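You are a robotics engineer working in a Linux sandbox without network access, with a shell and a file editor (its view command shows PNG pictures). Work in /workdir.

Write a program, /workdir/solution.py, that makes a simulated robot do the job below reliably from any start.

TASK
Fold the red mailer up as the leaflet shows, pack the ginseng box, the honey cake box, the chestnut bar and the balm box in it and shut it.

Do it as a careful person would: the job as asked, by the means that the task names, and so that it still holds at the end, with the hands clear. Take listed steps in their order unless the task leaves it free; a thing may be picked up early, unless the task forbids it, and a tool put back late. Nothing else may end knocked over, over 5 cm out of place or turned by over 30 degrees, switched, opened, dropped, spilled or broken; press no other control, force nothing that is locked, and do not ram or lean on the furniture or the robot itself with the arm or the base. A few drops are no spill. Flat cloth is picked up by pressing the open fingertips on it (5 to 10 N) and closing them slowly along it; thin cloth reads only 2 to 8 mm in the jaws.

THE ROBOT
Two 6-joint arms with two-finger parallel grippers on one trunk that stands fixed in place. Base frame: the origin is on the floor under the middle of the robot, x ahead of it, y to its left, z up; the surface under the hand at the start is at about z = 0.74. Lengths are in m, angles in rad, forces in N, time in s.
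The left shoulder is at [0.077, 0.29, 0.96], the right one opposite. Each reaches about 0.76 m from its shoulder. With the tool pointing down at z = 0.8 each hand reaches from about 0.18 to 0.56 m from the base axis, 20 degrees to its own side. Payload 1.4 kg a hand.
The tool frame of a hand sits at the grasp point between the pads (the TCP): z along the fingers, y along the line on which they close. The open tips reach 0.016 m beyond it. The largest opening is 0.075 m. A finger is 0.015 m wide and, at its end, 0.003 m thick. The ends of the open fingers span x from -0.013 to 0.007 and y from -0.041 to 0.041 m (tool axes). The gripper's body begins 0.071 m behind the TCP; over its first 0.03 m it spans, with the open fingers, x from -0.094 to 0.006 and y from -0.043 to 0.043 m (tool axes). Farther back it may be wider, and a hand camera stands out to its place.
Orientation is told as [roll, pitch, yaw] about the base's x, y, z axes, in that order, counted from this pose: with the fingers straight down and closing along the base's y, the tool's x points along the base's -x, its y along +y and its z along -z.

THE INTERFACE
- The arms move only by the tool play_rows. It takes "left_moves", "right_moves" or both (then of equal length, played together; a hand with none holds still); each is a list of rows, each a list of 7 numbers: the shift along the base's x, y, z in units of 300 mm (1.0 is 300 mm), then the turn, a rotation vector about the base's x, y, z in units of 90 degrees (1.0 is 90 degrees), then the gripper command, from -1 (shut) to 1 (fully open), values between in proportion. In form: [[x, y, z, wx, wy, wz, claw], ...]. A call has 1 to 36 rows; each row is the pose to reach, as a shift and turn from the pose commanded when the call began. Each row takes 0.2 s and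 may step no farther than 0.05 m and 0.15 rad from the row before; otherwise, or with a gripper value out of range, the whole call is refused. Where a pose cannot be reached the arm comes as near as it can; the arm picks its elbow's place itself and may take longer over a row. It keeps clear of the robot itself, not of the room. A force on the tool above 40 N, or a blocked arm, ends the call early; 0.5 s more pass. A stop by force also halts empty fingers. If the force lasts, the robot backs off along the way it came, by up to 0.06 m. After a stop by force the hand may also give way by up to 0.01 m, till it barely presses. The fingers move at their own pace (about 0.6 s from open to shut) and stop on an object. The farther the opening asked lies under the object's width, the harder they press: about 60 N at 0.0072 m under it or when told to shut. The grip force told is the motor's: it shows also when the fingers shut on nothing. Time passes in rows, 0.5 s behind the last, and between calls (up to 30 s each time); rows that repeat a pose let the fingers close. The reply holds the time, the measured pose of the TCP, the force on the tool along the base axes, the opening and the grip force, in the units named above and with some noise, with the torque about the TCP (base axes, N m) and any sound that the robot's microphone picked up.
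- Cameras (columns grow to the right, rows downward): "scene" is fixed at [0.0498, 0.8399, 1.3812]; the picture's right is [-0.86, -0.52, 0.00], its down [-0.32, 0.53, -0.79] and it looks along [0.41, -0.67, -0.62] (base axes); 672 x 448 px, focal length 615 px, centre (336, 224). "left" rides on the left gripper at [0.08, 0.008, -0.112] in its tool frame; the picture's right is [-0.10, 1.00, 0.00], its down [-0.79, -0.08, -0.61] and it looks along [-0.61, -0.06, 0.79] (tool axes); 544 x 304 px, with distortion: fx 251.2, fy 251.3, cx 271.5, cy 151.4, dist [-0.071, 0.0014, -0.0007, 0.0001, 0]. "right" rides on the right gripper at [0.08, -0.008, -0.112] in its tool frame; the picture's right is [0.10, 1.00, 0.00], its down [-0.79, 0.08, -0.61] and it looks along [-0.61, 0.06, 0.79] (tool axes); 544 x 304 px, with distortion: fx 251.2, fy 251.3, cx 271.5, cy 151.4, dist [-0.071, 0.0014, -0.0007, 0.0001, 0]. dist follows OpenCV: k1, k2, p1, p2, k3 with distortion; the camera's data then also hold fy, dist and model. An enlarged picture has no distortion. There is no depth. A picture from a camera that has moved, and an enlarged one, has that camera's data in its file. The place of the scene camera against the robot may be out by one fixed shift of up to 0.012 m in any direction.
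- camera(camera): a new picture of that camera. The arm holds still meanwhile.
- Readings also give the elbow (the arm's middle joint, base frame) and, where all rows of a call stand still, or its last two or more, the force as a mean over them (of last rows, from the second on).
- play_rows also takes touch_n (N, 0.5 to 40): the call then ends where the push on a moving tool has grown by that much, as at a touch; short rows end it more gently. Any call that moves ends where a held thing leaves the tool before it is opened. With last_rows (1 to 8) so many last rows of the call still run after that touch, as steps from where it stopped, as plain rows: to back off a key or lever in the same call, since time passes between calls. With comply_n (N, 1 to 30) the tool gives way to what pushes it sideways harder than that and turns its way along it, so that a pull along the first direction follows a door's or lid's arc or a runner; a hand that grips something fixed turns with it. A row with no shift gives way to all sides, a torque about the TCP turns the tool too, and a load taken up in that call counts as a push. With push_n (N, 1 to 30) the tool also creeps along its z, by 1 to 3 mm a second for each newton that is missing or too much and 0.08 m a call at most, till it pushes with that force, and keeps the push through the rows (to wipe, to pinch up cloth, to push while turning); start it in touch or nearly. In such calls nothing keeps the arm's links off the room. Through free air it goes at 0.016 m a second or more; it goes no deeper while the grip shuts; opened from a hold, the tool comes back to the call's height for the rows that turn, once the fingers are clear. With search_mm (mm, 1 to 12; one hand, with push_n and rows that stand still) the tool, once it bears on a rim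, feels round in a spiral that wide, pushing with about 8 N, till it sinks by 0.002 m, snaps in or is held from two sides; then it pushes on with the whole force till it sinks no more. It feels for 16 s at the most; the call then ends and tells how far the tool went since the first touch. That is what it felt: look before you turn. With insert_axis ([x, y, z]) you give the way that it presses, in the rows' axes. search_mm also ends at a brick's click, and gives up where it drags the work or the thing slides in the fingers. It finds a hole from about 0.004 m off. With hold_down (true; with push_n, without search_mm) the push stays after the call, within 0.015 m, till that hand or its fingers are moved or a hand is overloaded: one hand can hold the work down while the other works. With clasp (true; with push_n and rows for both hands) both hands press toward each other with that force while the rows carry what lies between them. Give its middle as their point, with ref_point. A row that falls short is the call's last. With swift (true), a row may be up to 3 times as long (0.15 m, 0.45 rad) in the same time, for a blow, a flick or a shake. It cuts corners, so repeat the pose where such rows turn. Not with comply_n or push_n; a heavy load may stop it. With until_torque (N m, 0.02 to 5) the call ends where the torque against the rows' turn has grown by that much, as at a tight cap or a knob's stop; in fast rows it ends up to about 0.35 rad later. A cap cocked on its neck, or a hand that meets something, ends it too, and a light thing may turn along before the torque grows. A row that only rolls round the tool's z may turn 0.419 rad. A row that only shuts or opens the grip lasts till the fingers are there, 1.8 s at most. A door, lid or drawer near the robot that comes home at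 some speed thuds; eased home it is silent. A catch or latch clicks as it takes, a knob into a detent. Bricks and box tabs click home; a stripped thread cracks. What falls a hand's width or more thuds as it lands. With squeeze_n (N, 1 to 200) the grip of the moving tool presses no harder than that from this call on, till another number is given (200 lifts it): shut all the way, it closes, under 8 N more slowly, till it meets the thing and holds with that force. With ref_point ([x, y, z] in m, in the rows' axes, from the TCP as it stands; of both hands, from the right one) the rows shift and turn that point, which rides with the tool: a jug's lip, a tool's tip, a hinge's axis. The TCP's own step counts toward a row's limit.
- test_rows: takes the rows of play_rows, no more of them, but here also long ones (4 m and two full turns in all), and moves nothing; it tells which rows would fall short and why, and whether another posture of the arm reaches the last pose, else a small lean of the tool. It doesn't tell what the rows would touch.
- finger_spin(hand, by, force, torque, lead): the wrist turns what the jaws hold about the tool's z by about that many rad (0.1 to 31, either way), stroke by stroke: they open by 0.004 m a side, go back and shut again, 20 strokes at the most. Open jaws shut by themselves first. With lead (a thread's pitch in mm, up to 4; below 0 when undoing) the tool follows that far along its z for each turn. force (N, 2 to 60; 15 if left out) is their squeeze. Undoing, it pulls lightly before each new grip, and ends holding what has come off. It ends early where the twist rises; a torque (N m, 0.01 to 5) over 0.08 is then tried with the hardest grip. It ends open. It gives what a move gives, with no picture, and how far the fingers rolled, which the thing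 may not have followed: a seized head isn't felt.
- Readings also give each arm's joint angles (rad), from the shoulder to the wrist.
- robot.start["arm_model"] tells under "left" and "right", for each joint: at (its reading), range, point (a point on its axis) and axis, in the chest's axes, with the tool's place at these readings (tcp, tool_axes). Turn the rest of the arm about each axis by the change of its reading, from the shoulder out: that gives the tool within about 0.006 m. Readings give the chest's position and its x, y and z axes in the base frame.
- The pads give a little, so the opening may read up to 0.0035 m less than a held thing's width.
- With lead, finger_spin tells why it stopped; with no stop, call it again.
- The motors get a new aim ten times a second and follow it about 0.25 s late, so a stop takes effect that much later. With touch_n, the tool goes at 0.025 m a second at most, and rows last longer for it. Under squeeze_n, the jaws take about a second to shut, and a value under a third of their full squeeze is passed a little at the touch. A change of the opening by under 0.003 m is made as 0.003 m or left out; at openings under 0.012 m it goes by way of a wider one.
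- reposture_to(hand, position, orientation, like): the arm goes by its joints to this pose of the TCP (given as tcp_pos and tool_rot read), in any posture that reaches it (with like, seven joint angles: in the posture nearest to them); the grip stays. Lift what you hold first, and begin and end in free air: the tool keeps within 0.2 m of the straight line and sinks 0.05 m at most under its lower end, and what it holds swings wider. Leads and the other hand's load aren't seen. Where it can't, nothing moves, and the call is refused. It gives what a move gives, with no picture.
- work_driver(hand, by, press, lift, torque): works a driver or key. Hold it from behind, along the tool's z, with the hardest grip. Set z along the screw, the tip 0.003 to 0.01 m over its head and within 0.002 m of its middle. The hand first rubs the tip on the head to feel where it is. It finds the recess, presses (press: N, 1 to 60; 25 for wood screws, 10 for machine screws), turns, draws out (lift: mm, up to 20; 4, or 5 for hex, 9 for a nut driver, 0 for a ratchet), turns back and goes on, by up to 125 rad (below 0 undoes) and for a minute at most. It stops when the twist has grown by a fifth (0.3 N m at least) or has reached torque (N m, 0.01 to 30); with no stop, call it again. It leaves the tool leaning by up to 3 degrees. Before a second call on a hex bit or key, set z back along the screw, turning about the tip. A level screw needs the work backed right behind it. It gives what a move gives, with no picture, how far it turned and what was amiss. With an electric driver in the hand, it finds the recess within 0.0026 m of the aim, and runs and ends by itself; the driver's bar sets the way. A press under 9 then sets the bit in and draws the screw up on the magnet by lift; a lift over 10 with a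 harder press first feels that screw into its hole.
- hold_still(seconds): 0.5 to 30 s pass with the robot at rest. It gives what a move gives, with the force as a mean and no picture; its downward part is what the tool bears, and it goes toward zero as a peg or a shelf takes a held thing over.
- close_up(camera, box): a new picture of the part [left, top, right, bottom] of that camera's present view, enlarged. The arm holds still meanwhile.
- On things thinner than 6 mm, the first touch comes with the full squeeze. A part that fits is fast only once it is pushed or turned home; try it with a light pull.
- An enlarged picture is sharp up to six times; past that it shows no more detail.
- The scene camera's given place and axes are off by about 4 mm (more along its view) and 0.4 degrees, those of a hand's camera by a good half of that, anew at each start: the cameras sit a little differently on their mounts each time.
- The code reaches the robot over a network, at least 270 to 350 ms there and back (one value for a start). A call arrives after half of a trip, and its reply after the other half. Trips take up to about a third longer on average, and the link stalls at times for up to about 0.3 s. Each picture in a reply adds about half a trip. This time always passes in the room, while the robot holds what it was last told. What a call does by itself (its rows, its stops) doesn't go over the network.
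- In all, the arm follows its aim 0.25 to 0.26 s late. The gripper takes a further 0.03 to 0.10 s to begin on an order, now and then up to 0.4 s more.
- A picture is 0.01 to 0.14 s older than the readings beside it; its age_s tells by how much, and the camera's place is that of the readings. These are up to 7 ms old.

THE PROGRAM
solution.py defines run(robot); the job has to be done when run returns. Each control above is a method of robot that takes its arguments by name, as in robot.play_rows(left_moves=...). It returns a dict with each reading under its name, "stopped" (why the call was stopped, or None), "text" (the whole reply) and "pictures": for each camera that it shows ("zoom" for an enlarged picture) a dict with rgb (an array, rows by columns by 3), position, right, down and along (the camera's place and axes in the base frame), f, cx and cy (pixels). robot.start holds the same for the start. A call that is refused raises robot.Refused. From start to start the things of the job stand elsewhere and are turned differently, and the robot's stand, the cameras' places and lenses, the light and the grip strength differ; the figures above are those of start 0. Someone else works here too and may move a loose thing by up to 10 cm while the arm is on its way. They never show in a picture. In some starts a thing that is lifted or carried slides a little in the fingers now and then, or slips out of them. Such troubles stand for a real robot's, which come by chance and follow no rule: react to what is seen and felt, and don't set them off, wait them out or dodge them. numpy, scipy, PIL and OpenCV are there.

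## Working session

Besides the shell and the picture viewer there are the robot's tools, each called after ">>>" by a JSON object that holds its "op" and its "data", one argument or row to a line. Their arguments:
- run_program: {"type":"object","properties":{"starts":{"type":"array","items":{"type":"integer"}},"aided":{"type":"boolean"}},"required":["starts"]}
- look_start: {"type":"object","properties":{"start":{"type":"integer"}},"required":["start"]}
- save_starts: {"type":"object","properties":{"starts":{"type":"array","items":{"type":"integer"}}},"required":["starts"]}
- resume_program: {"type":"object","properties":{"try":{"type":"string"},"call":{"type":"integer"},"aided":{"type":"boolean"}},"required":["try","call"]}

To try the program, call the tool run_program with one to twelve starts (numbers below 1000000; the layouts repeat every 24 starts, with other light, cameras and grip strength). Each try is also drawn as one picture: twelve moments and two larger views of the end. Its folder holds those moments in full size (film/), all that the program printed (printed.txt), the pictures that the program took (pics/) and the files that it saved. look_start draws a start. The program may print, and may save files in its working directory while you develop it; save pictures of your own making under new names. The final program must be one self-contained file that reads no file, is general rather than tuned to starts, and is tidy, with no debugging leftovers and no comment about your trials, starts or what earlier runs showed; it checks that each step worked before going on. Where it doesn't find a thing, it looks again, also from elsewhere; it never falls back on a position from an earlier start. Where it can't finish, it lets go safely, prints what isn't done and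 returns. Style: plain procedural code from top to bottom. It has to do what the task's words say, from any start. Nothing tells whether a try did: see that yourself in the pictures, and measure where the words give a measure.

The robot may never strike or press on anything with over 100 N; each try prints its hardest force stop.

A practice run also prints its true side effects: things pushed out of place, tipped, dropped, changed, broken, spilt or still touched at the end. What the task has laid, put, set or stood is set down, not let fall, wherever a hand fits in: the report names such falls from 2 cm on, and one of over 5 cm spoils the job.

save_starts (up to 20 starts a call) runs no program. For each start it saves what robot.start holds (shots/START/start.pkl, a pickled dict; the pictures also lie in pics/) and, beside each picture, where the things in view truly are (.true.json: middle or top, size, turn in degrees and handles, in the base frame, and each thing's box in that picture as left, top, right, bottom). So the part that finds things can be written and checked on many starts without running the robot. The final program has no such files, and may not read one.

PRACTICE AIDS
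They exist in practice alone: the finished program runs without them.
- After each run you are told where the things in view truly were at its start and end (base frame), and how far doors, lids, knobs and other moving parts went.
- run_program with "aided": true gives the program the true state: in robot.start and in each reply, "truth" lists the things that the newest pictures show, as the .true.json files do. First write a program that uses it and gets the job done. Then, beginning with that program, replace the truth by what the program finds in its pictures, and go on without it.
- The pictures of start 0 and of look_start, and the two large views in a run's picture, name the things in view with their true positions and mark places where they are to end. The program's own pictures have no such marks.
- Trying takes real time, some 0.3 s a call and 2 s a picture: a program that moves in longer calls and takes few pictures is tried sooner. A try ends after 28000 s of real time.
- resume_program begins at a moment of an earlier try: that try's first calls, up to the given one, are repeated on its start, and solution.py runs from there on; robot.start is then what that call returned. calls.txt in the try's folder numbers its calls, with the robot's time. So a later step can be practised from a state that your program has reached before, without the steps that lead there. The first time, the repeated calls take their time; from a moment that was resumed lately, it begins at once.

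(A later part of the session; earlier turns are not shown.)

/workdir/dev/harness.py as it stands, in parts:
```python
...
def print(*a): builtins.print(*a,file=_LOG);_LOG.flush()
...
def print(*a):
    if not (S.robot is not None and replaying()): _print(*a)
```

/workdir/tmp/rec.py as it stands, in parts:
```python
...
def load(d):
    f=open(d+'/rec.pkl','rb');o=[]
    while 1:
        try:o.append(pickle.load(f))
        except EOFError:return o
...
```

```bash
cd /workdir && cat src/10_lib.py src/15_model.py
```

```text
import numpy as np
import cv2
from scipy.spatial.transform import Rotation

HANDS = ('left', 'right')
OTHER = {'left': 'right', 'right': 'left'}
SIDE = {'left': -1, 'right': 1}       # sign of u on each hand's side of the mailer
DOWN = np.diag([-1., 1., -1.])        # tool axes at roll = pitch = yaw = 0
TABLE = 0.74
TIP = 0.016                           # fingertips beyond the TCP


class S:
    """What is known about the robot and the mailer at present."""
    robot = reply = None
    pos, rot, force, gap = {}, {}, {}, {}     # measured
    aim = {}                                  # commanded (position, axes, opening)
    pressing = set()                          # hands that keep up a push
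    origin = axes = None                      # the mailer's frame


class Failed(Exception):
    """A step that could not be brought to an end."""


def sin(degrees):
    return np.sin(np.radians(degrees))


def cos(degrees):
    return np.cos(np.radians(degrees))


def tan(degrees):
    return np.tan(np.radians(degrees))


def turn(vector):
    return Rotation.from_rotvec(vector).as_matrix()


def yawed(degrees):
    return turn([0, 0, np.radians(degrees)])


def rotvec(matrix):
    return Rotation.from_matrix(matrix).as_rotvec()


def unit(vector):
    return np.asarray(vector, float) / np.linalg.norm(vector)


# ---------------------------------------------------------------- moving

def note(reply):
    S.reply = reply
    for hand in HANDS:
        if hand + '_tcp_pos' in reply:
            S.pos[hand] = np.array(reply[hand + '_tcp_pos'])
            S.rot[hand] = Rotation.from_euler('xyz', reply[hand + '_tool_rot']).as_matrix() @ DOWN
            S.force[hand] = np.array(reply[hand + '_ft_force'])
            S.gap[hand] = reply[hand + '_opening'] * 1000
    return reply


def aim_here(hand):
    S.aim[hand] = (S.pos[hand], S.rot[hand], S.aim[hand][2])


def make_rows(paths, step, swing):
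    """Cuts the hands' waypoints into equally many short steps."""
    rows = {hand: [S.aim[hand]] for hand in paths}
    for i in range(max(map(len, paths.values()))):
        legs, count = {}, 1
        for hand, path in paths.items():
            start = rows[hand][-1]
            goal = [a if b is None else b for a, b in zip(start, path[min(i, len(path) - 1)])]
            shift, spin = goal[0] - start[0], rotvec(goal[1] @ start[1].T)
            legs[hand] = start, shift, spin, goal[2] - start[2]
            count = max(count, int(np.ceil(max(np.linalg.norm(shift) * 1000 / step, np.linalg.norm(spin) / swing))))
        for hand, (start, shift, spin, widen) in legs.items():
            for s in np.arange(1, count + 1) / count:
                rows[hand].append((start[0] + shift * s, turn(spin * s) @ start[1], start[2] + widen * s))
    return {hand: poses[1:] for hand, poses in rows.items()}


def move(step=45, swing=0.14, rest=0, **options):
    """Plays the waypoints given as left=[...] and right=[...]; False if the call ended early."""
    rows = make_rows({hand: options.pop(hand) for hand in HANDS if hand in options}, step, swing)
    rows = {hand: poses + poses[-1:] * rest for hand, poses in rows.items()}
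    done, total = 0, len(next(iter(rows.values())))
    while done < total:
        count = min(36, total - done)
        for hand, poses in rows.items():
            turns = [np.linalg.norm(rotvec(axes @ S.aim[hand][1].T)) for _, axes, _ in poses[done:done + count]]
            count = next((i for i, angle in enumerate(turns) if angle > 2.9), count)
        moves = {hand + '_moves': [[*((p - S.aim[hand][0]) / 0.3).tolist(),
                                    *(rotvec(axes @ S.aim[hand][1].T) / (np.pi / 2)).tolist(),
                                    float(np.clip(gap / 37.5 - 1, -1, 1))]
                                   for p, axes, gap in poses[done:done + count]] for hand, poses in rows.items()}
        reply = note(S.robot.play_rows(**moves, **options))
        done += count
        early = bool(reply['stopped']) or 'out of reach' in reply['text']
        for hand, poses in rows.items():
            S.aim[hand] = poses[done - 1]
            S.pressing.discard(hand)
        if early:
            for hand in set(HANDS if reply['stopped'] else rows) - S.pressing:
                aim_here(hand)
            return False
    return True


def go(hand, *path, **options):
    return move(**{hand: list(path)}, **options)


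def wait(seconds):
    note(S.robot.hold_still(seconds=seconds))


def jaws(hand, gap, **options):
    return go(hand, (None, None, gap), **options)


# ---------------------------------------------------------------- the mailer's frame
# Millimetres from the middle of the base: u to the right, v toward the lid, z up from the table.

def set_frame(x, y, yaw):
    S.origin, S.axes = np.array([x, y, TABLE]), yawed(yaw)


def world(point):
    return S.origin + S.axes @ np.asarray(point, float) / 1000


def local(position):
    return S.axes.T @ (position - S.origin) * 1000


def tool(along, edge):
    """Tool axes with the fingers along one direction and their straight edge toward another."""
    z = unit(along)
    x = unit(np.asarray(edge, float) - z * (z @ edge))
    return S.axes @ np.stack([x, np.cross(z, x), z], 1)


def leaning(hand, out=0, back=0, roll=0):
    """Tool axes that lean toward the hand's own side and toward the robot, by degrees.

    At roll 0 the fingers' straight edge faces the robot and the jaws shut along u; at 90 it faces the hand's own side.
    """
    return tool((-SIDE[hand] * tan(out), tan(back), -1), (SIDE[hand] * sin(roll), -cos(roll), 0))


def at(point, axes, gap=None, finger=0):
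    """The waypoint that has the middle between the fingertips (or, with finger = +-1, one of them) at a point."""
    aside = finger * gap / 2000 if finger else 0
    return world(point) - TIP * axes[:, 2] - aside * axes[:, 1], axes, gap


def strained(hand, waypoint, force):
    """The aim that makes the soft wrist exert a force (N, mailer's axes) while it stands at a waypoint."""
    position, axes, gap = waypoint
    force, end = S.axes @ force, position + TIP * axes[:, 2]
    wrist = position - axes @ (0.044, 0, 0.166)
    across = unit(np.cross((0, 0, 1), wrist - (0.06, -0.3 * SIDE[hand], 0)))
    link = unit(axes[:, 2] - across * (across @ axes[:, 2]))
    for axis, pivot, stiffness in ((np.cross(link, across), wrist, 15), (across, wrist - 0.074 * link, 14)):
        spin = turn(axis * (axis @ np.cross(end - pivot, force)) / stiffness)
        position, axes = pivot + spin @ (position - pivot), spin @ axes
    return position + force / 2500, axes, gap


def by(shift, hand, gap=None):
    """The waypoint that lies a shift away from the hand's present aim."""
    return S.aim[hand][0] + S.axes @ np.asarray(shift, float) / 1000, None, gap


def tip(hand, finger=0):
    return local(S.pos[hand] + S.rot[hand] @ (0, finger * S.gap[hand] / 2000, TIP))


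def lag(hand):
    """How far the fingertips stay behind their aim."""
    return local(S.aim[hand][0] + TIP * S.aim[hand][1][:, 2]) - tip(hand)


def follow(hand, waypoints, most=45, **options):
    """Takes the fingertips through waypoints against a load, aiming beyond each by what the soft wrist gives way."""
    beyond = lag(hand) * (1, 1, 0)
    for position, axes, gap in waypoints:
        if not go(hand, (position + S.axes @ beyond / 1000, axes, gap), **options):
            return False
        beyond = lag(hand) * (1, 1, 0)
        beyond *= min(1, most / (np.linalg.norm(beyond) + 1e-9))
    return True


def touch_down(hand, newtons=3, depth=-16, finger=0):
    """Lowers the hand till it touches; gives the height of the fingertips there."""
    go(hand, by((0, 0, depth - tip(hand, finger)[2]), hand), step=5, touch_n=newtons)
    return tip(hand, finger)[2]


def hold_down(hand, newtons):
    """Presses on the card that the hand touches, and keeps pressing till the hand is moved."""
    for push in ([newtons] if newtons < 16 else [newtons / 2, newtons]):
        if not go(hand, by((0, 0, -1), hand), rest=4, push_n=push, insert_axis=[0, 0, -1], hold_down=True):
            return False
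    S.pressing.add(hand)
    return True


def lift_off(*hands, height=55):
    """Ends a press: eases the sideways pull, rises, and learns where the press has left the aim."""
    eased = {hand: -lag(hand) * (1, 1, 0) for hand in hands}
    move(**{hand: [by(eased[hand], hand), by(eased[hand] + (0, 0, height), hand)] for hand in hands}, rest=1)
    for hand in hands:
        position, axes, gap = S.aim[hand]
        S.aim[hand] = np.array([*position[:2], S.pos[hand][2]]), axes, gap


# ---------------------------------------------------------------- the mailer's shape

def both_halves(outline):
    return outline + [(-u, v) for u, v in outline[::-1]]


# name: (parent, a point of its crease, the way in which it leaves the crease, outline), all on the flat blank
PANELS = {
    'base': (None, None, None, both_halves([(108.3, -66.5), (108.3, 66.5)])),
    'front': ('base', (0, -66.5), (0, -1), both_halves([(105.5, -66.5), (105.5, -129.5)])),
    'back': ('base', (0, 66.5), (0, 1), both_halves([(105.5, 66.5), (105.5, 129.5)])),
    'lid': ('back', (0, 129.5), (0, 1), both_halves([(97.5, 129.5), (97.5, 259)])),
    'flap': ('lid', (0, 259), (0, 1), both_halves([(93, 259), (93, 296), (86, 310), (72, 316)])),
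}
for side, s in SIDE.items():
    for name, parent, crease, outline in (
            ('front ear', 'front', 105.5, [(105.5, -69.5), (169, -69.5), (169, -111), (143, -124.5), (105.5, -127)]),
            ('back ear', 'back', 105.5, [(105.5, 69.5), (169, 69.5), (169, 111), (143, 124.5), (105.5, 127)]),
            ('wing', 'lid', 97.5, [(97.5, 132), (111, 136), (123, 146), (137, 163), (152, 187), (152, 234), (97.5, 253)]),
            ('outer', 'base', 108.3, [(108.3, -68), (171.3, -68), (171.3, 68), (108.3, 68)]),
            ('top', side + ' outer', 171.3, [(171.3, -64), (178.1, -64), (178.1, 64), (171.3, 64)]),
            ('inner', side + ' top', 178.1, [(178.1, -64), (240.3, -61), (240.3, 61), (178.1, 64)])):
        PANELS[f'{side} {name}'] = parent, (s * crease, 0), (s, 0), [(s * u, v) for u, v in outline]


def panel_poses(folds):
    """The turn and shift that take each panel from the flat blank to its place, for fold angles in degrees."""
    poses = {'base': (np.eye(3), np.zeros(3))}
    for name, (parent, crease, way, _) in PANELS.items():
        if parent:
            axes, shift = poses[parent]
            spin, pivot = turn(np.cross((*way, 0), (0, 0, np.radians(folds.get(name, 0))))), np.array([*crease, 1.5])
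            poses[name] = axes @ spin, shift + axes @ (pivot - spin @ pivot)
    return poses


def outlines(folds):
    """The corners of every panel in the mailer's frame."""
    return {name: np.array([(u, v, 1.5) for u, v in PANELS[name][3]]) @ axes.T + shift
            for name, (axes, shift) in panel_poses(folds).items()}
```

```bash
cd /workdir && cat src/30_fold.py dev/harness.py dev/r6.py b.sh tmp/l.sh
```

```text
# ---------------------------------------------------------------- folding

def park(hand, gap=None):
    """The waypoint at which a hand is out of the way on its own side."""
    return np.array([0.30, -0.36 * SIDE[hand], 0.98]), DOWN, gap


def drag_to(x, y, yaw):
    """Slides the flat blank to a new place under the fingertips of both hands."""
    spots = {hand: np.array([SIDE[hand] * 140, 0]) for hand in HANDS}
    axes = {hand: tool((-0.15 * SIDE[hand], 0, -1), (0, -1, 0)) for hand in HANDS}
    move(**{hand: [at((*spots[hand], 60), axes[hand], 0), at((*spots[hand], 14), axes[hand])] for hand in HANDS})
    level = {hand: touch_down(hand) - 2 for hand in HANDS}
    start = np.array([*S.origin[:2], np.degrees(np.arctan2(S.axes[1, 0], S.axes[0, 0]))])
    paths = {hand: [] for hand in HANDS}
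    for s in (0, 0, 0, 0.2, 0.4, 0.6, 0.8, 1):
        set_frame(*(start + s * ((x, y, yaw) - start)))
        for hand in HANDS:
            paths[hand].append(at((*spots[hand], level[hand]), axes[hand]))
    press = dict(step=6, push_n=7, insert_axis=[0, 0, -1])
    move(**paths, **press)
    dbg('dragged', *HANDS)
    for _ in range(2):
        short = {hand: np.append(spots[hand] - tip(hand)[:2], 0) for hand in HANDS}
        if max(map(np.linalg.norm, short.values())) > 4:
            move(**{hand: [by(1.1 * short[hand], hand)] for hand in HANDS}, **press)
            dbg('more', *HANDS)
    lift_off(*HANDS)


def press_on(hand, spot, axes, newtons=22, approach=50):
    go(hand, at((*spot, approach), axes, 0), at((*spot, 16), axes))
    touch_down(hand)
    hold_down(hand, newtons)


def prise_up_front():
    """Holds the back wall down and lifts the front edge by friction, till the blank stays bent at the back crease."""
    u, spot, radius = -50, (30, 110), 196
    hook, hold = leaning('left', roll=90), leaning('right', 24, -3, 10)
    move(left=[at((u, -150, 45), hook, 0), at((u, -143, 16), hook)],
         right=[at((*spot, 45), hold, 0), at((*spot, 16), hold)])
    touch_down('right')
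    level = touch_down('left', 2.5)
    go('left', by((0, 0, -7), 'left'))
    go('right', by((0, 0, -2), 'right'), by((0, 0, -2), 'right'), by((8, -42, -2), 'right'),
       step=5, push_n=8, insert_axis=[0, 0, -1])
    hold_down('right', 24)
    S.origin = world((0, tip('left')[1] + 132.5, 0))
    dbg('held', *HANDS)

    def arc(angle, along, axes, gap=0, ahead=0, sink=0):
        across = 1.4 * min(angle / 12, 1)
        force = (0, along * cos(angle) + across * sin(angle), across * cos(angle) - along * sin(angle))
        point = (u, 63.5 - (radius - ahead) * cos(angle), level - sink + (radius - ahead) * sin(angle))
        return strained('left', at(point, axes, gap, -1), force)

    go('left', arc(0, 8, hook, sink=7), step=12)
    go('left', *[arc(angle, 8, leaning('left', 0, -angle / 2, 90)) for angle in (2, 4, 7, 10, 14, 17, 20)], step=6, rest=10)
    dbg('20', 'left')
    go('left', arc(10, 7, leaning('left', 0, -5, 90)), arc(3, 5, hook), arc(3, 0, hook, ahead=-15), step=12)
    dbg('down', 'left')

    scoop = leaning('left', 0, 24, 90)
    go('left', at((u, -146, 40), scoop, 20, -1), at((u, -140, 14), scoop, 75, -1))
    level = touch_down('left', 2.5, finger=-1)
    go('left', arc(0, 5, scoop, 75, sink=-1), step=12, rest=1)
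    dbg('scoop', 'left')
    go('left', *[arc(angle, 5, scoop, 75) for angle in (1, 2, 4, 7, 10)], step=6)
    dbg('10', 'left')
    go('left', *[arc(angle, 3, scoop, 75, ahead=6) for angle in (20, 30, 40, 50)], step=12, rest=10)
    dbg('50', 'left')
    go('left', *[arc(angle, 1, scoop, 75, ahead=6) for angle in (40, 30, 22)], arc(20, 0, scoop, 75, ahead=-18), step=20)


def raise_front():
    """Takes the lifted front edge between the jaws, stands the wall up and folds it on, so that it springs back upright."""
    u = -50
    scoop, upright = leaning('left', 0, 24, 90), leaning('left', 6, 0, 90)
    dbg('free', 'left')
    go('left', at((u, -130, 36), scoop, 75, -1), at((u, -106, 36), scoop, 75, -1), step=20)
    dbg('under', 'left')
    go('left', at((u, -102, 50), scoop, 45, -1), at((u, -92, 65), scoop, 15, -1), at((u, -75, 75), scoop, 0, -1), step=8, rest=3)
    dbg('pinched', 'left')
    lift_off('right')
    S.origin = world((0, -30, 0))
    go('left', at((u, -66.5, 60), upright), step=15)
    dbg('upright', 'left')
    grip = touch_down('left', 4, depth=10)
    S.origin = world((0, tip('left')[1] + 66.5, 0))
    dbg('touched', 'left')
    press_on('right', (60, 20), leaning('right', 26, 0, 10))

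    def arc(angle, gap, radius=47):
        point = (u, -66.5 - radius * cos(angle) - 1.5 * sin(angle), 1.5 + radius * sin(angle) - 1.5 * cos(angle))
        return at(point, upright, gap, -1)

    go('left', strained('left', arc(90, 12, grip), (0, 3, 0)), rest=1)
    dbg('opened', 'left')
    follow('left', [arc(92, 30), *[arc(angle, 55) for angle in (98, 106, 114, 122, 129, 135, 135)]], step=12)
    dbg('135', 'left')
    hold_down('left', 13)
    wait(20)
    dbg('flat', *HANDS)
    lift_off('left', height=25)
    go('left', at((u, -70, 52), upright, 55, -1), at((u, -66.5, 52), upright), at((u, -66.5, 100), upright), step=20)
    dbg('front', 'left')
    lift_off('right', height=100)


def raise_back():
    """Turns the lid over like a page, so that the back wall springs back upright."""
    pusher = leaning('right', 48, 0, 0)

    def page(angle, radius=150, u=126, behind=8):
        return at((u, 66.5 + radius * cos(angle) + behind * sin(angle), radius * sin(angle) - behind * cos(angle)), pusher)

    go('right', at((190, 130, 70), pusher, 0))
    press_on('left', (-80, -10), leaning('left', 22, 10, 90), 16, approach=90)
    dbg('holding', 'left')
    go('right', at((185, 208, 16), pusher), at((126, 208, 16), pusher), step=25)
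    dbg('under', 'right')
    go('right', *[page(angle) for angle in (20, 35, 50)], step=20)
    dbg('50', 'right')
    go('right', *[page(angle) for angle in (65, 80, 95, 110)], step=20)
    dbg('pass1', *HANDS)
    wait(10)
    go('right', *[page(angle) for angle in (90, 70, 50)], step=25)
    dbg('rest1', 'right')
    lift_off('left', height=110)
    press_on('left', (-205, 0), leaning('left', 18, 0, 0), 20, approach=100)
    go('right', *[page(angle) for angle in (65, 80, 95, 110, 125)], page(132, 130, 85), step=25)
    dbg('pass2', 'right')
    follow('right', [page(134, 100, 80), page(136, 75, 80), page(138, 64, 80), page(138, 64, 80)], step=20)
    dbg('hinge', 'right')
    hold_down('right', 10)
    wait(20)
    dbg('pressed', *HANDS)
    snap('pass2', (0, 0, 60), 0.5)
    lift_off('right', height=30)
    go('right', *[page(angle, 110, 90) for angle in (125, 110, 95, 78)], page(72, 125, 190), step=25)
    dbg('rest2', 'right')
    lift_off('left', height=110)
    move(left=[park('left')], right=[at((200, 0, 160), pusher), park('right')])

# ---------------- dev harness
import pickle,builtins,time
np.set_printoptions(precision=1,suppress=True,linewidth=200)
_LOG=open('log.txt','w')
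def print(*a): builtins.print(*a,file=_LOG);_LOG.flush()
S.truth={};S.n=0
_note=note
def note(r):
    for t in r.get('truth',[]): S.truth[t['name']]=t
    if r.get('stopped') and 'changed by as much' not in r['stopped']: print('   !!',r['stopped'][:140])
    for l in r.get('text','').split('\n'):
        if 'out of reach' in l or 'sound' in l.lower() or 'heard' in l.lower(): print('   !!',l[:200])
    return _note(r)
def start(robot):
    S.robot=robot;note(robot.start)
    for h in HANDS: S.aim[h]=(S.pos[h],S.rot[h],S.gap[h] if S.gap[h]>4 else 0)
def true_frame():
    m=S.truth['red mailer'];set_frame(*m['centre'][:2],m['yaw'])
def now(n): return 0 if mocked() else S.truth['red mailer '+n]['now']
def ang():
    t={x['name']:x for x in S.reply.get('truth',[])};m=S.truth['red mailer']
    return ' '.join(f"{''.join(w[0] for w in n.split()[2:])}={x['now']:.0f}" for n,x in sorted(t.items()) if 'now' in x and abs(x['now'])>0.9)+f" |M{np.round(local(np.array(m['centre'])),0)} {m['yaw']:.0f}"+(f" tilt{m['tilt']}" if m['tilt'] else '')
def dbg(tag,*hs):
    print(f"{tag} #{0 if mocked() else S.robot.n}",' '.join(f"{h[0]}{np.round(tip(h))} lag{np.round(lag(h))} F{np.round(S.axes.T@S.force[h],1)}"+(f" o{S.gap[h]:.1f}" if S.gap[h]>1 else '') for h in hs).replace('. ',' ').replace('.]',']').replace('  ',' '),ang())
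def proj(c,P):
    d=np.asarray(P,float)-c['position'];z=d@c['along'];return c['cx']+c['f']*(d@c['right'])/z,c['cy']+c['f']*(d@c['down'])/z
def keep(tag,r,key):
    for t in r.get('truth',[]): S.truth[t['name']]=t
    S.reply=dict(S.reply,truth=r.get('truth',[]))
    S.n+=1;pic=r['pictures'][key]
    if replaying(): return pic
    pickle.dump(dict(tag=tag,pic=pic,p=dict(S.pos),R=dict(S.rot),o=dict(S.gap),truth=dict(S.truth)),open(f'k{S.n:03d}_{tag}.pkl','wb'))
    return pic
def snap(tag,point=None,w=0.55,cam='scene'):
    if mocked(): return
    if point is None or cam!='scene' or not hasattr(S,'scene'):
        pic=keep(tag,S.robot.camera(camera=cam),cam)
        if cam=='scene': S.scene=pic
        return
    P=world(point);u,v=proj(S.scene,P);s=w*S.scene['f']/np.linalg.norm(P-S.scene['position'])
    keep(tag,S.robot.close_up(camera='scene',box=[int(x) for x in(max(0,u-s/2),max(0,v-s/3),min(672,u+s/2),min(448,v+s/3))]),'zoom')
def locate(): true_frame()
def mocked(): return type(S.robot).__name__=='Mock'
import glob,os,json
class Proxy:
    """records replies; on a resumed try serves the recorded ones first"""
    def __init__(s,robot):
        s.r=robot;s.Refused=robot.Refused;s.old=[];s.start=robot.start;s.f=open('rec.pkl','wb');s.i=open('rec.idx','w');s.n=0
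        if robot.start.get('t',0)>0.05:
            key=s.key(robot.start);best=None
            for d in sorted(glob.glob('/workdir/runs/*/rec.idx'),reverse=True)[:150]:
                for n,l in enumerate(open(d)):
                    k=json.loads(l)
                    if n and abs(k[0]-key[0])<0.06 and len(k)==len(key):
                        e=np.abs(np.subtract(k,key)).max()
                        if best is None or e<best[0]-1e-9: best=e,d,n
            f=open(best[1][:-3]+'pkl','rb');recs=[pickle.load(f) for _ in range(best[2]+1)]
            builtins.print('resumed',best,file=_LOG);s.start=recs[0][1];s.old=recs[1:]
        s.put('start',s.start)
    def key(s,r): return [r.get('t',0)]+[float(x) for h in HANDS for x in r.get(h+'_tcp_pos',[])]
    def put(s,name,r):
        pickle.dump((name,r),s.f);s.f.flush();s.i.write(json.dumps(s.key(r))+'\n');s.i.flush()
    def __getattr__(s,name):
        def call(**k):
            if s.old:
                n,r=s.old.pop(0)
                if n!=name: builtins.print('REPLAY MISMATCH',s.n,n,name,file=_LOG)
            else: r=getattr(s.r,name)(**k)
            s.n+=1;s.put(name,r);return r
        return call
_start=start
def start(robot): _start(robot if type(robot).__name__=='Mock' else Proxy(robot))
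def replaying(): return not mocked() and len(S.robot.old)>0
_print=print
def print(*a):
    if not (S.robot is not None and replaying()): _print(*a)
def run(robot):
    start(robot);locate()
    prise_up_front();raise_front();locate()
    if not mocked() and now('front wall')<45: return
    raise_back();snap('end');dbg('end')
#!/bin/bash
# build solution.py from src + harness + experiment, then dry-run it (always!)
cd /workdir; cat src/*.py dev/harness.py dev/which.py "$1" > solution.py; python3 -m py_compile solution.py && python3 dev/mock.py ${2:-0.415} ${3:--0.005} ${4:--101} 2>&1 | tail -${5:-25}
#!/bin/bash
# logs of the newest run (or given prefix)
cd /workdir; p=${1:-$(ls runs | tail -1 | cut -c1-3)}
for d in runs/${p}*; do echo "== $d"; cut -c1-190 $d/log.txt | grep -E "${2:-.}"; grep -A8 Traceback $d/printed.txt | tail -8; done
```

>>> {"op": "run_program", "data": {
  "starts": [9,13],
  "aided": true
}}

```text
start 9: the program ran to its end; ended at 179 s after 67 calls; force stops 1, the hardest at 40 N; side effects: none; picture: runs/037_start9/film.png
truly, at the start (base frame, m): red mailer middle [0.415, -0.005, 0.741], turned -101.0 degrees; ginseng box middle [0.297, 0.29, 0.749], turned 129.0 degrees; red mailer inside top [0.419, -0.006, 0.743], turned -101.0 degrees; honey cake box middle [0.5, 0.316, 0.749], turned 163.0 degrees; chestnut bar middle [0.397, -0.38, 0.748], turned -159.0 degrees; balm box middle [0.519, -0.28, 0.749], turned -86.0 degrees; red mailer left front ear middle [0.345, 0.145, 0.741], turned to -0.0 degrees (shut 90.0, open 0.0); red mailer left wall top middle [0.448, 0.166, 0.741], turned to 0.0 degrees (shut 90.0, open 0.0); red mailer left outer wall middle [0.441, 0.132, 0.741], turned to 0.0 degrees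 (shut 90.0, open 0.0); red mailer left inner wall middle [0.454, 0.2, 0.741], turned to 0.0 degrees (shut 90.0, open 0.0); red mailer right front ear middle [0.295, -0.12, 0.741], turned to -0.0 degrees (shut 90.0, open 0.0); red mailer right wall top middle [0.382, -0.177, 0.741], turned to 0.0 degrees (shut 90.0, open 0.0); red mailer right outer wall middle [0.389, -0.143, 0.741], turned to 0.0 degrees (shut 90.0, open 0.0); red mailer right inner wall middle [0.376, -0.211, 0.741], turned to 0.0 degrees (shut 90.0, open 0.0); red mailer front wall middle [0.319, 0.013, 0.741], turned to 0.0 degrees (shut 90.0, open 0.0); red mailer left back ear middle [0.535, 0.109, 0.741], turned to 0.0 degrees (shut 90.0, open 0.0)
truly, at the end (base frame, m): red mailer middle [0.378, 0.075, 0.744], turned -127.0 degrees; ginseng box middle [0.297, 0.29, 0.749], turned 129.0 degrees; red mailer inside top [0.381, 0.073, 0.745], turned -127.0 degrees; honey cake box middle [0.5, 0.32, 0.749], turned 160.0 degrees; chestnut bar middle [0.397, -0.38, 0.748], turned -159.0 degrees; balm box middle [0.519, -0.28, 0.749], turned -86.0 degrees; red mailer left front ear middle [0.394, 0.233, 0.773], turned to -0.5 degrees (shut 90.0, open 0.0); red mailer front wall middle [0.312, 0.125, 0.774], turned to 56.9 degrees (shut 90.0, open 0.0); red mailer right lid wing middle [0.454, -0.131, 0.795], turned to 21.4 degrees (shut 90.0, open 0.0); red mailer left wall top middle [0.483, 0.215, 0.744], turned to 0.6 degrees (shut 90.0, open 0.0); red mailer left outer wall middle [0.462, 0.187, 0.744], turned to -0.0 degrees (shut 90.0, open 0.0); red mailer left inner wall middle [0.504, 0.243, 0.745], turned to 0.7 degrees (shut 90.0, open 0.0); red mailer right inner wall middle [0.252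, -0.092, 0.744], turned to -0.0 degrees (shut 90.0, open 0.0); red mailer right back ear middle [0.373, -0.089, 0.753], turned to 0.2 degrees (shut 90.0, open 0.0); red mailer right wall top middle [0.273, -0.064, 0.744], turned to -0.0 degrees (shut 90.0, open 0.0); red mailer right outer wall middle [0.294, -0.037, 0.744], turned to 0.0 degrees (shut 90.0, open 0.0)
truly, parts that move: red mailer left front ear turns from 90 (shut) to 0 (open) degrees: -0 at the start, -1.8 to -0 on the way, -0.5 at the end; red mailer left wall top turns from 90 (shut) to 0 (open) degrees: 0 at the start, 0 to 1.4 on the way, 0.6 at the end; red mailer left outer wall turns from 90 (shut) to 0 (open) degrees: 0 at the start, 0 to 3.2 on the way, -0 at the end; red mailer left inner wall turns from 90 (shut) to 0 (open) degrees: 0 at the start, 0 to 1.2 on the way, 0.7 at the end; red mailer right front ear turns from 90 (shut) to 0 (open) degrees: -0 at the start, -0 to -0 on the way, 0 at the end; red mailer right wall top turns from 90 (shut) to 0 (open) degrees: 0 at the start, 0 to 0 on the way, -0 at the end; red mailer right outer wall turns from 90 (shut) to 0 (open) degrees: 0 at the start, 0 to 3.3 on the way, 0 at the end; red mailer right inner wall turns from 90 (shut) to 0 (open) degrees: 0 at the start, 0 to 0 on the way, -0 at the end

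start 13: the program ran to its end; ended at 180 s after 67 calls; force stops 0; side effects: none; picture: runs/037_start13/film.png
truly, at the start (base frame, m): red mailer middle [0.409, -0.024, 0.741], turned -96.0 degrees; ginseng box middle [0.357, 0.38, 0.749], turned 17.0 degrees; red mailer inside top [0.412, -0.024, 0.743], turned -96.0 degrees; honey cake box middle [0.482, 0.359, 0.749], turned -44.0 degrees; chestnut bar middle [0.397, -0.418, 0.748], turned -82.0 degrees; balm box middle [0.484, -0.366, 0.749], turned -136.0 degrees; red mailer left front ear middle [0.326, 0.12, 0.741], turned to -0.0 degrees (shut 90.0, open 0.0); red mailer left outer wall middle [0.423, 0.115, 0.741], turned to 0.0 degrees (shut 90.0, open 0.0); red mailer front wall middle [0.311, -0.014, 0.741], turned to 0.0 degrees (shut 90.0, open 0.0); red mailer left wall top middle [0.426, 0.15, 0.741], turned to 0.0 degrees (shut 90.0, open 0.0); red mailer right front ear middle [0.299, -0.148, 0.741], turned to -0.0 degrees (shut 90.0, open 0.0); red mailer left inner wall middle [0.43, 0.184, 0.741], turned to 0.0 degrees (shut 90.0, open 0.0); red mailer right outer wall middle [0.394, -0.163, 0.741], turned to 0.0 degrees (shut 90.0, open 0.0); red mailer right wall top middle [0.391, -0.198, 0.741], turned to 0.0 degrees (shut 90.0, open 0.0); red mailer right inner wall middle [0.387, -0.232, 0.741], turned to 0.0 degrees (shut 90.0, open 0.0); red mailer left back ear middle [0.518, 0.1, 0.741], turned to 0.0 degrees (shut 90.0, open 0.0)
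truly, at the end (base frame, m): red mailer middle [0.461, 0.006, 0.762], turned -103.0 degrees; ginseng box middle [0.357, 0.38, 0.749], turned 17.0 degrees; red mailer inside top [0.465, 0.005, 0.762], turned -103.0 degrees; honey cake box middle [0.482, 0.359, 0.749], turned -44.0 degrees; chestnut bar middle [0.397, -0.418, 0.748], turned -82.0 degrees; balm box middle [0.484, -0.366, 0.749], turned -136.0 degrees; red mailer right inner wall middle [0.413, -0.197, 0.762], turned to -0.0 degrees (shut 90.0, open 0.0); red mailer left front ear middle [0.436, 0.151, 0.812], turned to -0.3 degrees (shut 90.0, open 0.0); red mailer right front ear middle [0.374, -0.112, 0.812], turned to -0.3 degrees (shut 90.0, open 0.0); red mailer right wall top middle [0.421, -0.164, 0.762], turned to -0.0 degrees (shut 90.0, open 0.0); red mailer right outer wall middle [0.429, -0.13, 0.762], turned to 0.0 degrees (shut 90.0, open 0.0); red mailer left inner wall middle [0.508, 0.21, 0.762], turned to -0.4 degrees (shut 90.0, open 0.0); red mailer left wall top middle [0.501, 0.177, 0.762], turned to -0.7 degrees (shut 90.0, open 0.0); green lead middle [0.397, -0.625, 0.743]; red mailer left outer wall middle [0.493, 0.143, 0.762], turned to -0.0 degrees (shut 90.0, open 0.0); red mailer right back ear middle [0.521, -0.146, 0.742], turned to 0.2 degrees (shut 90.0, open 0.0)
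truly, parts that move: red mailer left front ear turns from 90 (shut) to 0 (open) degrees: -0 at the start, -10.2 to -0 on the way, -0.3 at the end; red mailer left outer wall turns from 90 (shut) to 0 (open) degrees: 0 at the start, 0 to 2.9 on the way, -0 at the end; red mailer front wall turns from 90 (shut) to 0 (open) degrees: 0 at the start, 0 to 139.8 on the way, 83.4 at the end; red mailer left wall top turns from 90 (shut) to 0 (open) degrees: 0 at the start, -0.7 to 0 on the way, -0.7 at the end; red mailer right front ear turns from 90 (shut) to 0 (open) degrees: -0 at the start, -10.2 to -0 on the way, -0.3 at the end; red mailer left inner wall turns from 90 (shut) to 0 (open) degrees: 0 at the start, -0.4 to 0 on the way, -0.4 at the end; red mailer right outer wall turns from 90 (shut) to 0 (open) degrees: 0 at the start, 0 to 3.1 on the way, 0 at the end; red mailer right wall top turns from 90 (shut) to 0 (open) degrees: 0 at the start, 0 to 0 on the way, -0 at the end
```

```bash
cd /workdir && tmp/l.sh 037
```

```text
== runs/037_start13
held #7 l[ -50 -133  -1] lag[ 1 0 -5] F[ 1.2 -2 15.3] r[27 97 -1] lag[ 10 -18  2] F[ 6.9 3.1 23.4]  |M[-4. -5.  2.] -97
20 #9 l[ -49 -119  66] lag[ 9 30 -3] F[-2.3 -7.4 0.4] bw=17 fw=6 row=1 |M[-5. -2. 21.] -97 tilt17
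down #10 l[ -50 -147  12] lag[-0 -1 0] F[ 2  0.7 -0.5] bw=3 fw=1 row=1 |M[-5. -5.  4.] -97 tilt3
scoop #13 l[-46 -90 17] lag[1 5 3] F[ 1.5 -2.4 -0.6] o74.9 bw=2 fw=1 row=1 |M[-5. -5.  4.] -97 tilt2
10 #14 l[-45 -86 50] lag[0 5 4] F[-0.6 -1.8 -1.9] o74.9 bw=11 fw=2 row=1 |M[-5. -4. 15.] -97 tilt11
50 #15 l[-45 -21 159] lag[-1 4 2] F[-0.4 -1.2 0.2] o74.9 bw=48 fw=5 row=1 |M[-5. 18. 52.] -97 tilt49
free #16 l[ -47 -100  88] lag[-3 -1 1] F[ 0 -0.3 0 ] o74.9 bw=18 fw=1 row=2 |M[-5. -3. 23.] -97 tilt19
under #17 l[-51 -73 52] lag[ 1 2 -1] F[-0.4 -0.6 -0.3] o74.9 bw=18 fw=1 low=2 row=2 |M[-5. -3. 23.] -97 tilt19
pinched #18 l[-48 -73 77] lag[-2 -2 -2] F[ 1 -1.8 2.2] o2.7 bw=23 fw=36 low=3 row=3 |M[-5. -4. 28.] -96 tilt23
upright #20 l[-52 -57 63] lag[ 2 -10 -3] F[-0.3 0.5 1.5] o2.7 bw=20 fw=70 lfe=-2 low=2 |M[-8. 11. 20.] -97 tilt12
touched #21 l[-50 -67 32] lag[0 0 0] F[0.3 0.1 1.7] o2.7 bw=19 fw=82 lfe=-1 |M[-9. -0.  2.] -97
opened #26 l[-52 -62 33] lag[ 6 12 0] F[-2.1 -4.3 -0.1] o12.1 bw=19 fw=82 lfe=-1 |M[-11.   2.   1.] -97
135 #34 l[-49 -4 37] lag[-1 13 -2] F[ 0.1 -1.1 2.3] o55.0 bw=18 fw=124 lfe=-1 |M[-14.   6.   1.] -100
flat #36 l[-51 -1 24] lag[ 1 10 11] F[-0.2 -1.2 11.6] o54.6 r[54 19 0] lag[ 6 -0 2] F[ 7.7 2 23 ] bw=18 fw=140 lfe=-10 rfe=-10 |M[-15.   6.   1.] -100
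front #38 l[-51 -69 101] lag[ 1 2 -1] F[-0.4 1  0 ] o54.6 bw=18 fw=83 |M[-15.   7.   1.] -100
holding #44 l[-80 -13 -6] lag[-0 0 -1] F[-1.8 -4.5 13.8] fw=87 |M[-18.  58.   2.] -104
under #45 r[125 209 15] lag[ 1 -1 1] F[ 0.5 -1.2 0.7] bw=18 fw=88 |M[-23.  59.   2.] -104
50 #46 r[125 167 109] lag[1 2 1] F[-0.2 3.7 -1.1] fw=86 rlw=1 |M[-24.  61.   2.] -103
pass1 #47 l[-80 -13 -6] lag[ 1 0 -1] F[-2.9 -5 17.6] r[124 22 144] lag[ 2 1 -0] F[-0.4 1.1 -0.1] bw=19 fw=86 |M[-24.  61.   2.] -103
rest1 #49 r[126 167 110] lag[-0 2 0] F[-0.1 -1.8 0.4] fw=86 rlw=1 |M[-24.  61.   2.] -103
pass2 #55 r[ 86 -15 103] lag[-1 0 -1] F[-0.5 -0.1 0.7] fw=83 |M[-23.  65.   7.] -103 tilt5
hinge #59 r[80 24 48] lag[-1 1 0] F[-0.3 -1.2 0.6] fw=83 |M[-23.  65.   7.] -103 tilt5
pressed #61 l[-203  -6  -0] lag[-1 1 0] F[-4.3 0.6 20.7] r[80 25 11] lag[-1 0 37] F[ 0.5 0.2 -0.1] fw=83 |M[-23.  65.   7.] -103 tilt4
rest2 #64 r[191 110 115] lag[-1 3 1] F[-0.5 -0.2 0.6]  |M[-23.  65.   7.] -103 tilt5
end #67   |M[-22.  68.  22.] -103 tilt18
== runs/037_start9
held #7 l[ -51 -132  0] lag[ 1 0 -5] F[ 1.7 0.1 15.8] r[ 25 102 -4] lag[ 12 -22  2] F[ 8.7 4.2 22.7]  |M[-5. -1.  1.] -102
20 #9 l[ -54 -116  68] lag[14 30 -4] F[-2 -7  1.3] bw=18 fw=6 row=1 |M[-5.  3. 22.] -102 tilt18
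down #10 l[ -49 -146  10] lag[-1 -1 3] F[0.5 0.6 0 ] bw=2 row=1 |M[-5.  0.  4.] -102 tilt2
scoop #13 l[-47 -92 22] lag[2 9 5] F[ 0.9 -2.5 0.2] o74.9 bw=2 row=1 |M[-6. -0.  4.] -102 tilt2
10 #14 l[-47 -89 55] lag[2 9 5] F[-0.5 -0.5 -1.1] o74.9 bw=11 fw=2 low=1 row=1 |M[-6.  1. 15.] -102 tilt11
50 #15 l[-50 -24 163] lag[3 8 5] F[-1.7 -3.9 0.2] o74.9 bw=47 fw=5 low=1 row=1 |M[-6. 21. 51.] -102 tilt48
free #16 l[ -48 -103  93] lag[-2 2 2] F[ 0.9 -0.1 -0.6] o74.9 bw=18 fw=1 low=2 row=2 |M[-7.  2. 22.] -102 tilt18
under #17 l[-50 -74 50] lag[0 2 1] F[-0.6 -0.8 0.3] o74.9 bw=18 fw=1 low=2 row=2 |M[-7.  2. 22.] -102 tilt18
pinched #18 l[-48 -70 78] lag[-2 -5 -3] F[-0.8 0.7 2.5] o2.5 bw=24 fw=40 low=3 row=3 |M[-6.  2. 29.] -101 tilt24
upright #20 l[-51 -56 61] lag[ 1 -10 -1] F[ 0.5 -0.3 1 ] o2.5 bw=17 fw=75 lfe=-2 liw=1 low=2 lwt=1 |M[-4. 11. 31.] -101 tilt14
touched #21 l[-51 -66 28] lag[0 0 0] F[1 0.4 1.3] o2.2 bw=15 fw=87 lfe=-1 low=2 lwt=1 |M[-7. -0.  6.] -101 tilt2
   !! stopped in row 2 (right hand): the force on the tool passed its limit at 40 N (the readings are from after the stop); the commanded pose is 
opened #26 l[-57 -71 27] lag[0 0 0] F[ 0.6 -1.1 0.8] o12.6 bw=16 fw=75 lfe=-1 |M[-14.   2.   1.] -103
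135 #34 l[-48 -1 36] lag[ 3 11 -0] F[ 0.6 -2.1 4.2] o55.1 bw=16 fw=102 lfe=-1 |M[-15.  25.   1.] -110
flat #36 l[-48 -1  8] lag[ 3 10 27] F[-1.6 -2.4 3.9] o55.1 r[49 21 1] lag[ 9 -3 4] F[1 0.7 2.9] bw=16 fw=101 lfe=-1 |M[-14.  30.   1.] -111
front #38 l[-46 -64 98] lag[-4 -3 2] F[ 0.7 -0.3 -1 ] o54.7 bw=17 fw=58 lfe=-1 |M[-15.  37.   1.] -114
holding #44 l[-78 -7  7] lag[0 1 1] F[-0.9 -4 15.8] bw=17 fw=58 lbe=1 lfe=-1 |M[0. 0. 1.] -115
under #45 r[129 211 15] lag[-3 -3 1] F[3.7 0.6 0.6] bw=17 fw=58 lbe=1 lfe=-1 |M[-1.  2.  1.] -114
50 #46 r[128 172 104] lag[-2 -3 5] F[-0.2 2.6 -3.2] bw=44 fw=57 lbe=1 low=2 l=5 rlw=13 |M[-2.  4.  5.] -113 tilt2
pass1 #47 l[-77 -6  7] lag[-1 0 1] F[-0.5 -3.7 17.1] r[126 28 140] lag[ 0 -5 3] F[1.2 1.7 0.2] bw=88 fw=57 lbe=-1 low=1 rlw=50 |M[ 0. -3.  2.] -117
rest1 #49 r[126 169 110] lag[-0 0 0] F[ 0.5 -1.3 1 ] bw=46 fw=57 rlw=28 |M[ 0. -3.  1.] -117
   !! left hand out of reach, approached as far as the arm can: row 12 (row 12: joint 4 at its end (1 is at the shoulder); short by 0.006 m and 0.052 rad)
pass2 #55 r[ 88 -15 101] lag[-3 1 1] F[ 0.9 -0.5 0.5] rlw=28 |M[-35. -64.   1.] -129
hinge #59 r[79 24 48] lag[-1 -1 1] F[-0.9 1.2 -0.5] bw=30 l=-1 rlw=28 |M[-40. -65.  10.] -127 tilt7
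pressed #61 l[-200  -2  8] lag[-0 -0 68] F[ 0.4 -0.1 1.2] r[79 24 14] lag[-1 -1 34] F[0.6 0.8 0.9] bw=19 rlw=18 |M[-40. -65.  10.] -127 tilt7
rest2 #64 r[190 113 115] lag[0 0 2] F[ 0.3 -1.5 0.1] bw=24 fw=57 rlw=21 |M[-40. -66.   4.] -127 tilt2
   !! left hand out of reach, approached as far as the arm can: row 4 (row 4: joint 4 at its end (1 is at the shoulder); short by 0.012 m and 0.0 rad)
end #67  fw=57 rlw=21 |M[-40. -66.   4.] -127 tilt2
```

View /workdir/runs/037_start13/film.png

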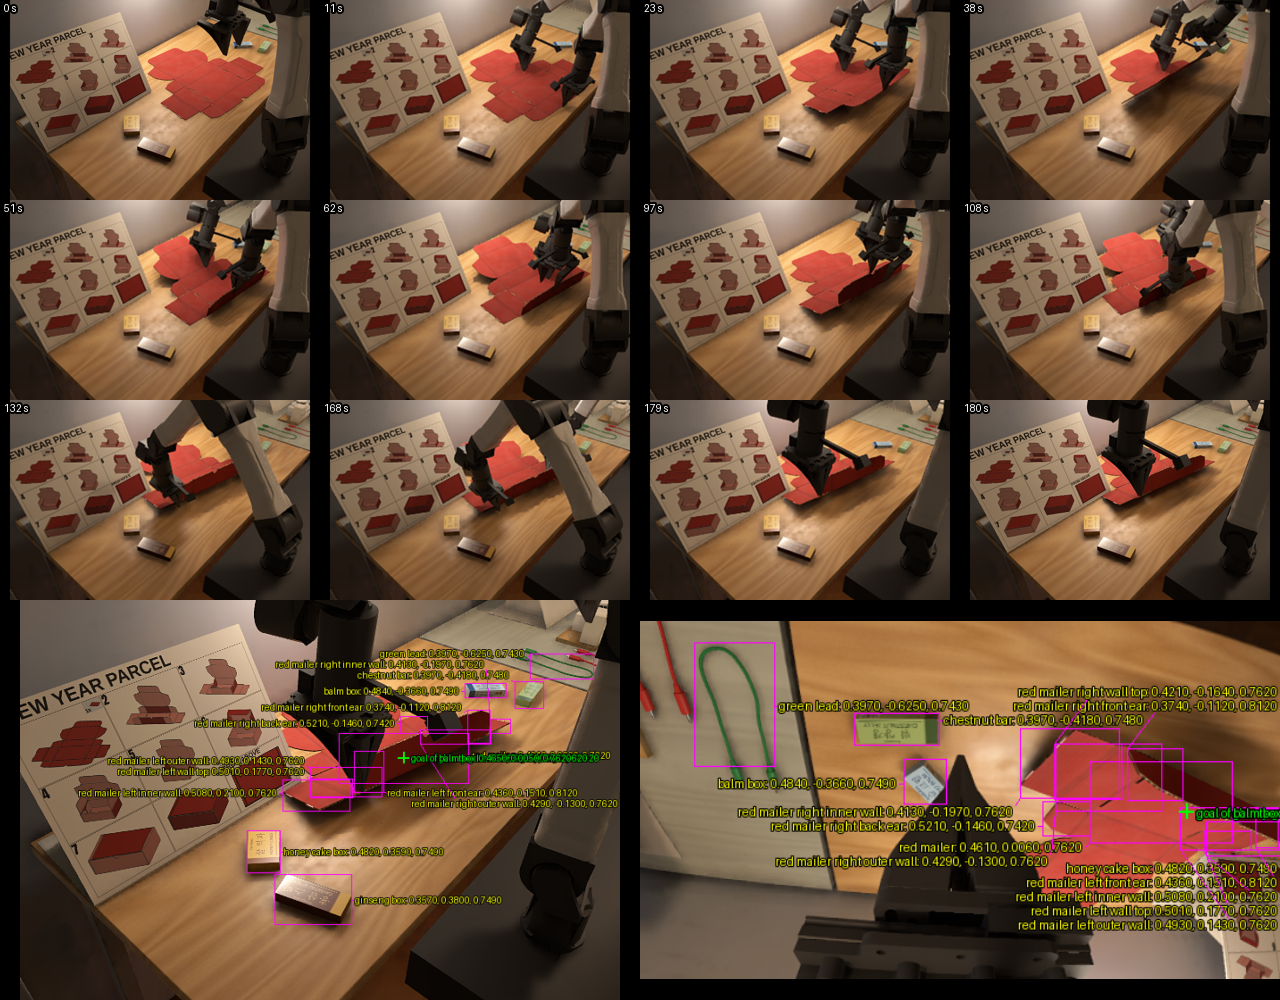

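```bash
cd /workdir && cat tmp/rec.py && python3 - <<'E'
import sys; sys.path.insert(0,'tmp')
import numpy as np
from rec import load
R=load('runs/037_start13')
for i,(n,r) in enumerate(R):
    if 36<=i<=47:
        t={x['name']:x for x in r.get('truth',[])}
        m=t.get('red mailer')
        print(i,n,r.get('t'),m and (m['centre'],m['yaw'],m['tilt']),np.round(r.get('left_tcp_pos',0),3),np.round(r.get('left_ft_force',0),1),np.round(r.get('right_tcp_pos',0),3),np.round(r.get('right_ft_force',0),1))
R=load('runs/037_start9')
for i,(n,r) in enumerate(R):
    if 21<=i<=26:
        print(i,n,r.get('t'),np.round(r.get('right_tcp_pos',0),4),np.round(r.get('right_ft_force',0),1),r['text'][:400].replace('\n',' | '))
E
ls runs/037_start13/film; cat runs/037_start13/printed.txt | tail
```

```text
import pickle,numpy as np
from scipy.spatial.transform import Rotation as Rot
DOWN=np.diag([-1.,1,-1])
def load(d):
    f=open(d+'/rec.pkl','rb');o=[]
    while 1:
        try:o.append(pickle.load(f))
        except EOFError:return o
def pose(r,h): return np.array(r[h+'_tcp_pos']),Rot.from_euler('xyz',r[h+'_tool_rot']).as_matrix()@DOWN
36 hold_still 90.8 ([0.385, -0.006, 0.741], -100.0, 0) [0.382 0.031 0.78 ] [-1.2  0.3 11.6] [ 0.39  -0.084  0.754] [ 1.2 -7.9 23. ]
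37 play_rows 92.3 ([0.386, -0.006, 0.741], -100.0, 0) [0.372 0.036 0.797] [-1.4  0.3 -0.5] [ 0.39  -0.084  0.754] [ 1.6 -7.6 21.2]
38 play_rows 94.7 ([0.386, -0.006, 0.741], -100.0, 0) [0.314 0.038 0.857] [1.  0.3 0. ] [ 0.39  -0.084  0.754] [ 1.2 -8.  20.8]
39 play_rows 96.6 ([0.39, -0.004, 0.762], -100.0, 18) [0.314 0.038 0.857] [ 0.3 -0.1 -0.4] [ 0.391 -0.081  0.841] [ 0.7  0.4 -0.2]
40 play_rows 98.3 ([0.39, -0.004, 0.762], -100.0, 18) [0.314 0.038 0.857] [ 0.   0.8 -1.6] [ 0.484 -0.226  0.82 ] [-2.6  0.   0.5]
41 play_rows 100.1 ([0.448, 0.006, 0.742], -105.0, 0) [0.39  0.083 0.772] [-0.5  1.1  0.7] [ 0.485 -0.226  0.82 ] [ 0.2  0.7 -0.1]
42 play_rows 102.3 ([0.45, 0.005, 0.742], -105.0, 0) [0.39  0.083 0.75 ] [-0.8  0.6  1.3] [ 0.485 -0.226  0.82 ] [-0.3  0.2 -0.1]
43 play_rows 104.2 ([0.45, 0.004, 0.742], -105.0, 0) [0.39  0.084 0.749] [-4.2  2.3  8.2] [ 0.485 -0.226  0.82 ] [-0.4  0.   0.4]
44 play_rows 106.0 ([0.45, 0.004, 0.742], -104.0, 0) [0.389 0.083 0.749] [-4.1  2.5 13.8] [ 0.485 -0.226  0.82 ] [-1.   0.   0.2]
45 play_rows 108.3 ([0.452, 0.008, 0.742], -104.0, 0) [0.39  0.084 0.748] [-6.2  3.3 17.8] [ 0.572 -0.175  0.766] [-1.3 -0.3  0.7]
46 play_rows 110.5 ([0.454, 0.009, 0.742], -103.0, 0) [0.39  0.084 0.749] [-5.   2.3 16.8] [ 0.53  -0.168  0.86 ] [ 3.7 -0.5 -1.1]
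47 play_rows 113.0 ([0.454, 0.009, 0.742], -103.0, 0) [0.39  0.084 0.749] [-4.4  3.7 17.6] [ 0.388 -0.142  0.894] [ 1.2  0.2 -0.1]
21 play_rows 51.6 [ 0.4914 -0.0507  0.7807] [-0.6  0.5  0. ] t: 51.6 | left_tcp_pos: [0.3269, 0.0651, 0.784] | left_tool_rot: [0.049, -0.087, -1.797] | left_ft_force: [0.2, -1.1, 1.3] | left_torque: [0.1, -0.2, -0.17] | left_opening: 0.0022 | left_finger_force: 35.2 | left_joint angles: [0.803, 0.557, 0.0, 1.927, 0.569, 1.524, -0.991] | left_elbow: [0.171, 0.1849, 1.1841] | right_tcp_pos: [0.4914, -0.0507, 0.7807] | right_tool_rot: [0.43, -0.016, -0.033] | right_ft_force: [-0.6,
22 play_rows 53.2 [ 0.3876 -0.0667  0.773 ] [-0.5 -0.2  0.5] t: 53.2 | left_tcp_pos: [0.3269, 0.065, 0.7841] | left_tool_rot: [0.049, -0.087, -1.799] | left_ft_force: [0.2, -0.5, 0.1] | left_torque: [0.12, -0.2, -0.15] | left_opening: 0.0022 | left_finger_force: 35.1 | left_joint angles: [0.803, 0.557, 0.0, 1.927, 0.569, 1.524, -0.991] | left_elbow: [0.171, 0.1849, 1.1841] | right_tcp_pos: [0.3876, -0.0667, 0.773] | right_tool_rot: [0.449, -0.068, -0.045] | right_ft_force: [-0.5
23 play_rows 55.0 [ 0.3889 -0.0665  0.7606] [ 1.  -0.4  0. ] t: 55.0 | left_tcp_pos: [0.3275, 0.0658, 0.7843] | left_tool_rot: [0.052, -0.082, -1.805] | left_ft_force: [-0.7, -0.6, 1.5] | left_torque: [0.07, -0.15, -0.11] | left_opening: 0.0022 | left_finger_force: 35.2 | left_joint angles: [0.805, 0.557, 0.0, 1.927, 0.571, 1.531, -0.997] | left_elbow: [0.171, 0.1849, 1.1841] | right_tcp_pos: [0.3889, -0.0665, 0.7606] | right_tool_rot: [0.452, -0.063, -0.047] | right_ft_force: [
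24 play_rows 56.8 [ 0.3879 -0.0655  0.7555] [-0.8 -4.4 10.2] t: 56.8 | left_tcp_pos: [0.3276, 0.066, 0.7843] | left_tool_rot: [0.052, -0.08, -1.806] | left_ft_force: [0.4, 0.7, -2.9] | left_mean force: [0.1, 0.57, -2.55] | left_torque: [-0.06, -0.11, -0.15] | left_opening: 0.0022 | left_finger_force: 34.4 | left_joint angles: [0.805, 0.557, 0.0, 1.927, 0.571, 1.531, -0.998] | left_elbow: [0.171, 0.1849, 1.1841] | right_tcp_pos: [0.3879, -0.0655, 0.7555] | right_tool_rot: [0.47, 
25 play_rows 58.6 [ 0.3878 -0.0622  0.7528] [-1.2 -7.9 20.7] t: 58.6 | left_tcp_pos: [0.3283, 0.0688, 0.7837] | left_tool_rot: [0.054, -0.068, -1.813] | left_ft_force: [0.4, 1.4, -6.3] | left_mean force: [0.29, 1.88, -6.56] | left_torque: [0.18, -0.25, -0.2] | left_opening: 0.0022 | left_finger_force: 34.4 | left_joint angles: [0.803, 0.559, 0.0, 1.929, 0.572, 1.543, -1.007] | left_elbow: [0.171, 0.1849, 1.1841] | right_tcp_pos: [0.3878, -0.0622, 0.7528] | right_tool_rot: [0.499
26 play_rows 59.7 [ 0.3895 -0.0564  0.7567] [-2.2 -1.   3.5] t: 59.7 | left_tcp_pos: [0.3235, 0.0715, 0.7826] | left_tool_rot: [0.029, -0.061, -1.812] | left_ft_force: [-1.2, -0.4, 0.8] | left_torque: [0.01, -0.06, -0.12] | left_opening: 0.0126 | left_finger_force: 1.8 | left_joint angles: [0.803, 0.562, 0.0, 1.929, 0.593, 1.534, -1.007] | left_elbow: [0.1719, 0.1839, 1.1831] | right_tcp_pos: [0.3895, -0.0564, 0.7567] | right_tool_rot: [0.536, -0.035, -0.057] | right_ft_force: [
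00_0s.png
01_11s.png
02_23s.png
03_38s.png
04_51s.png
05_62s.png
06_97s.png
07_108s.png
08_132s.png
09_168s.png
10_179s.png
11_180s.png
```

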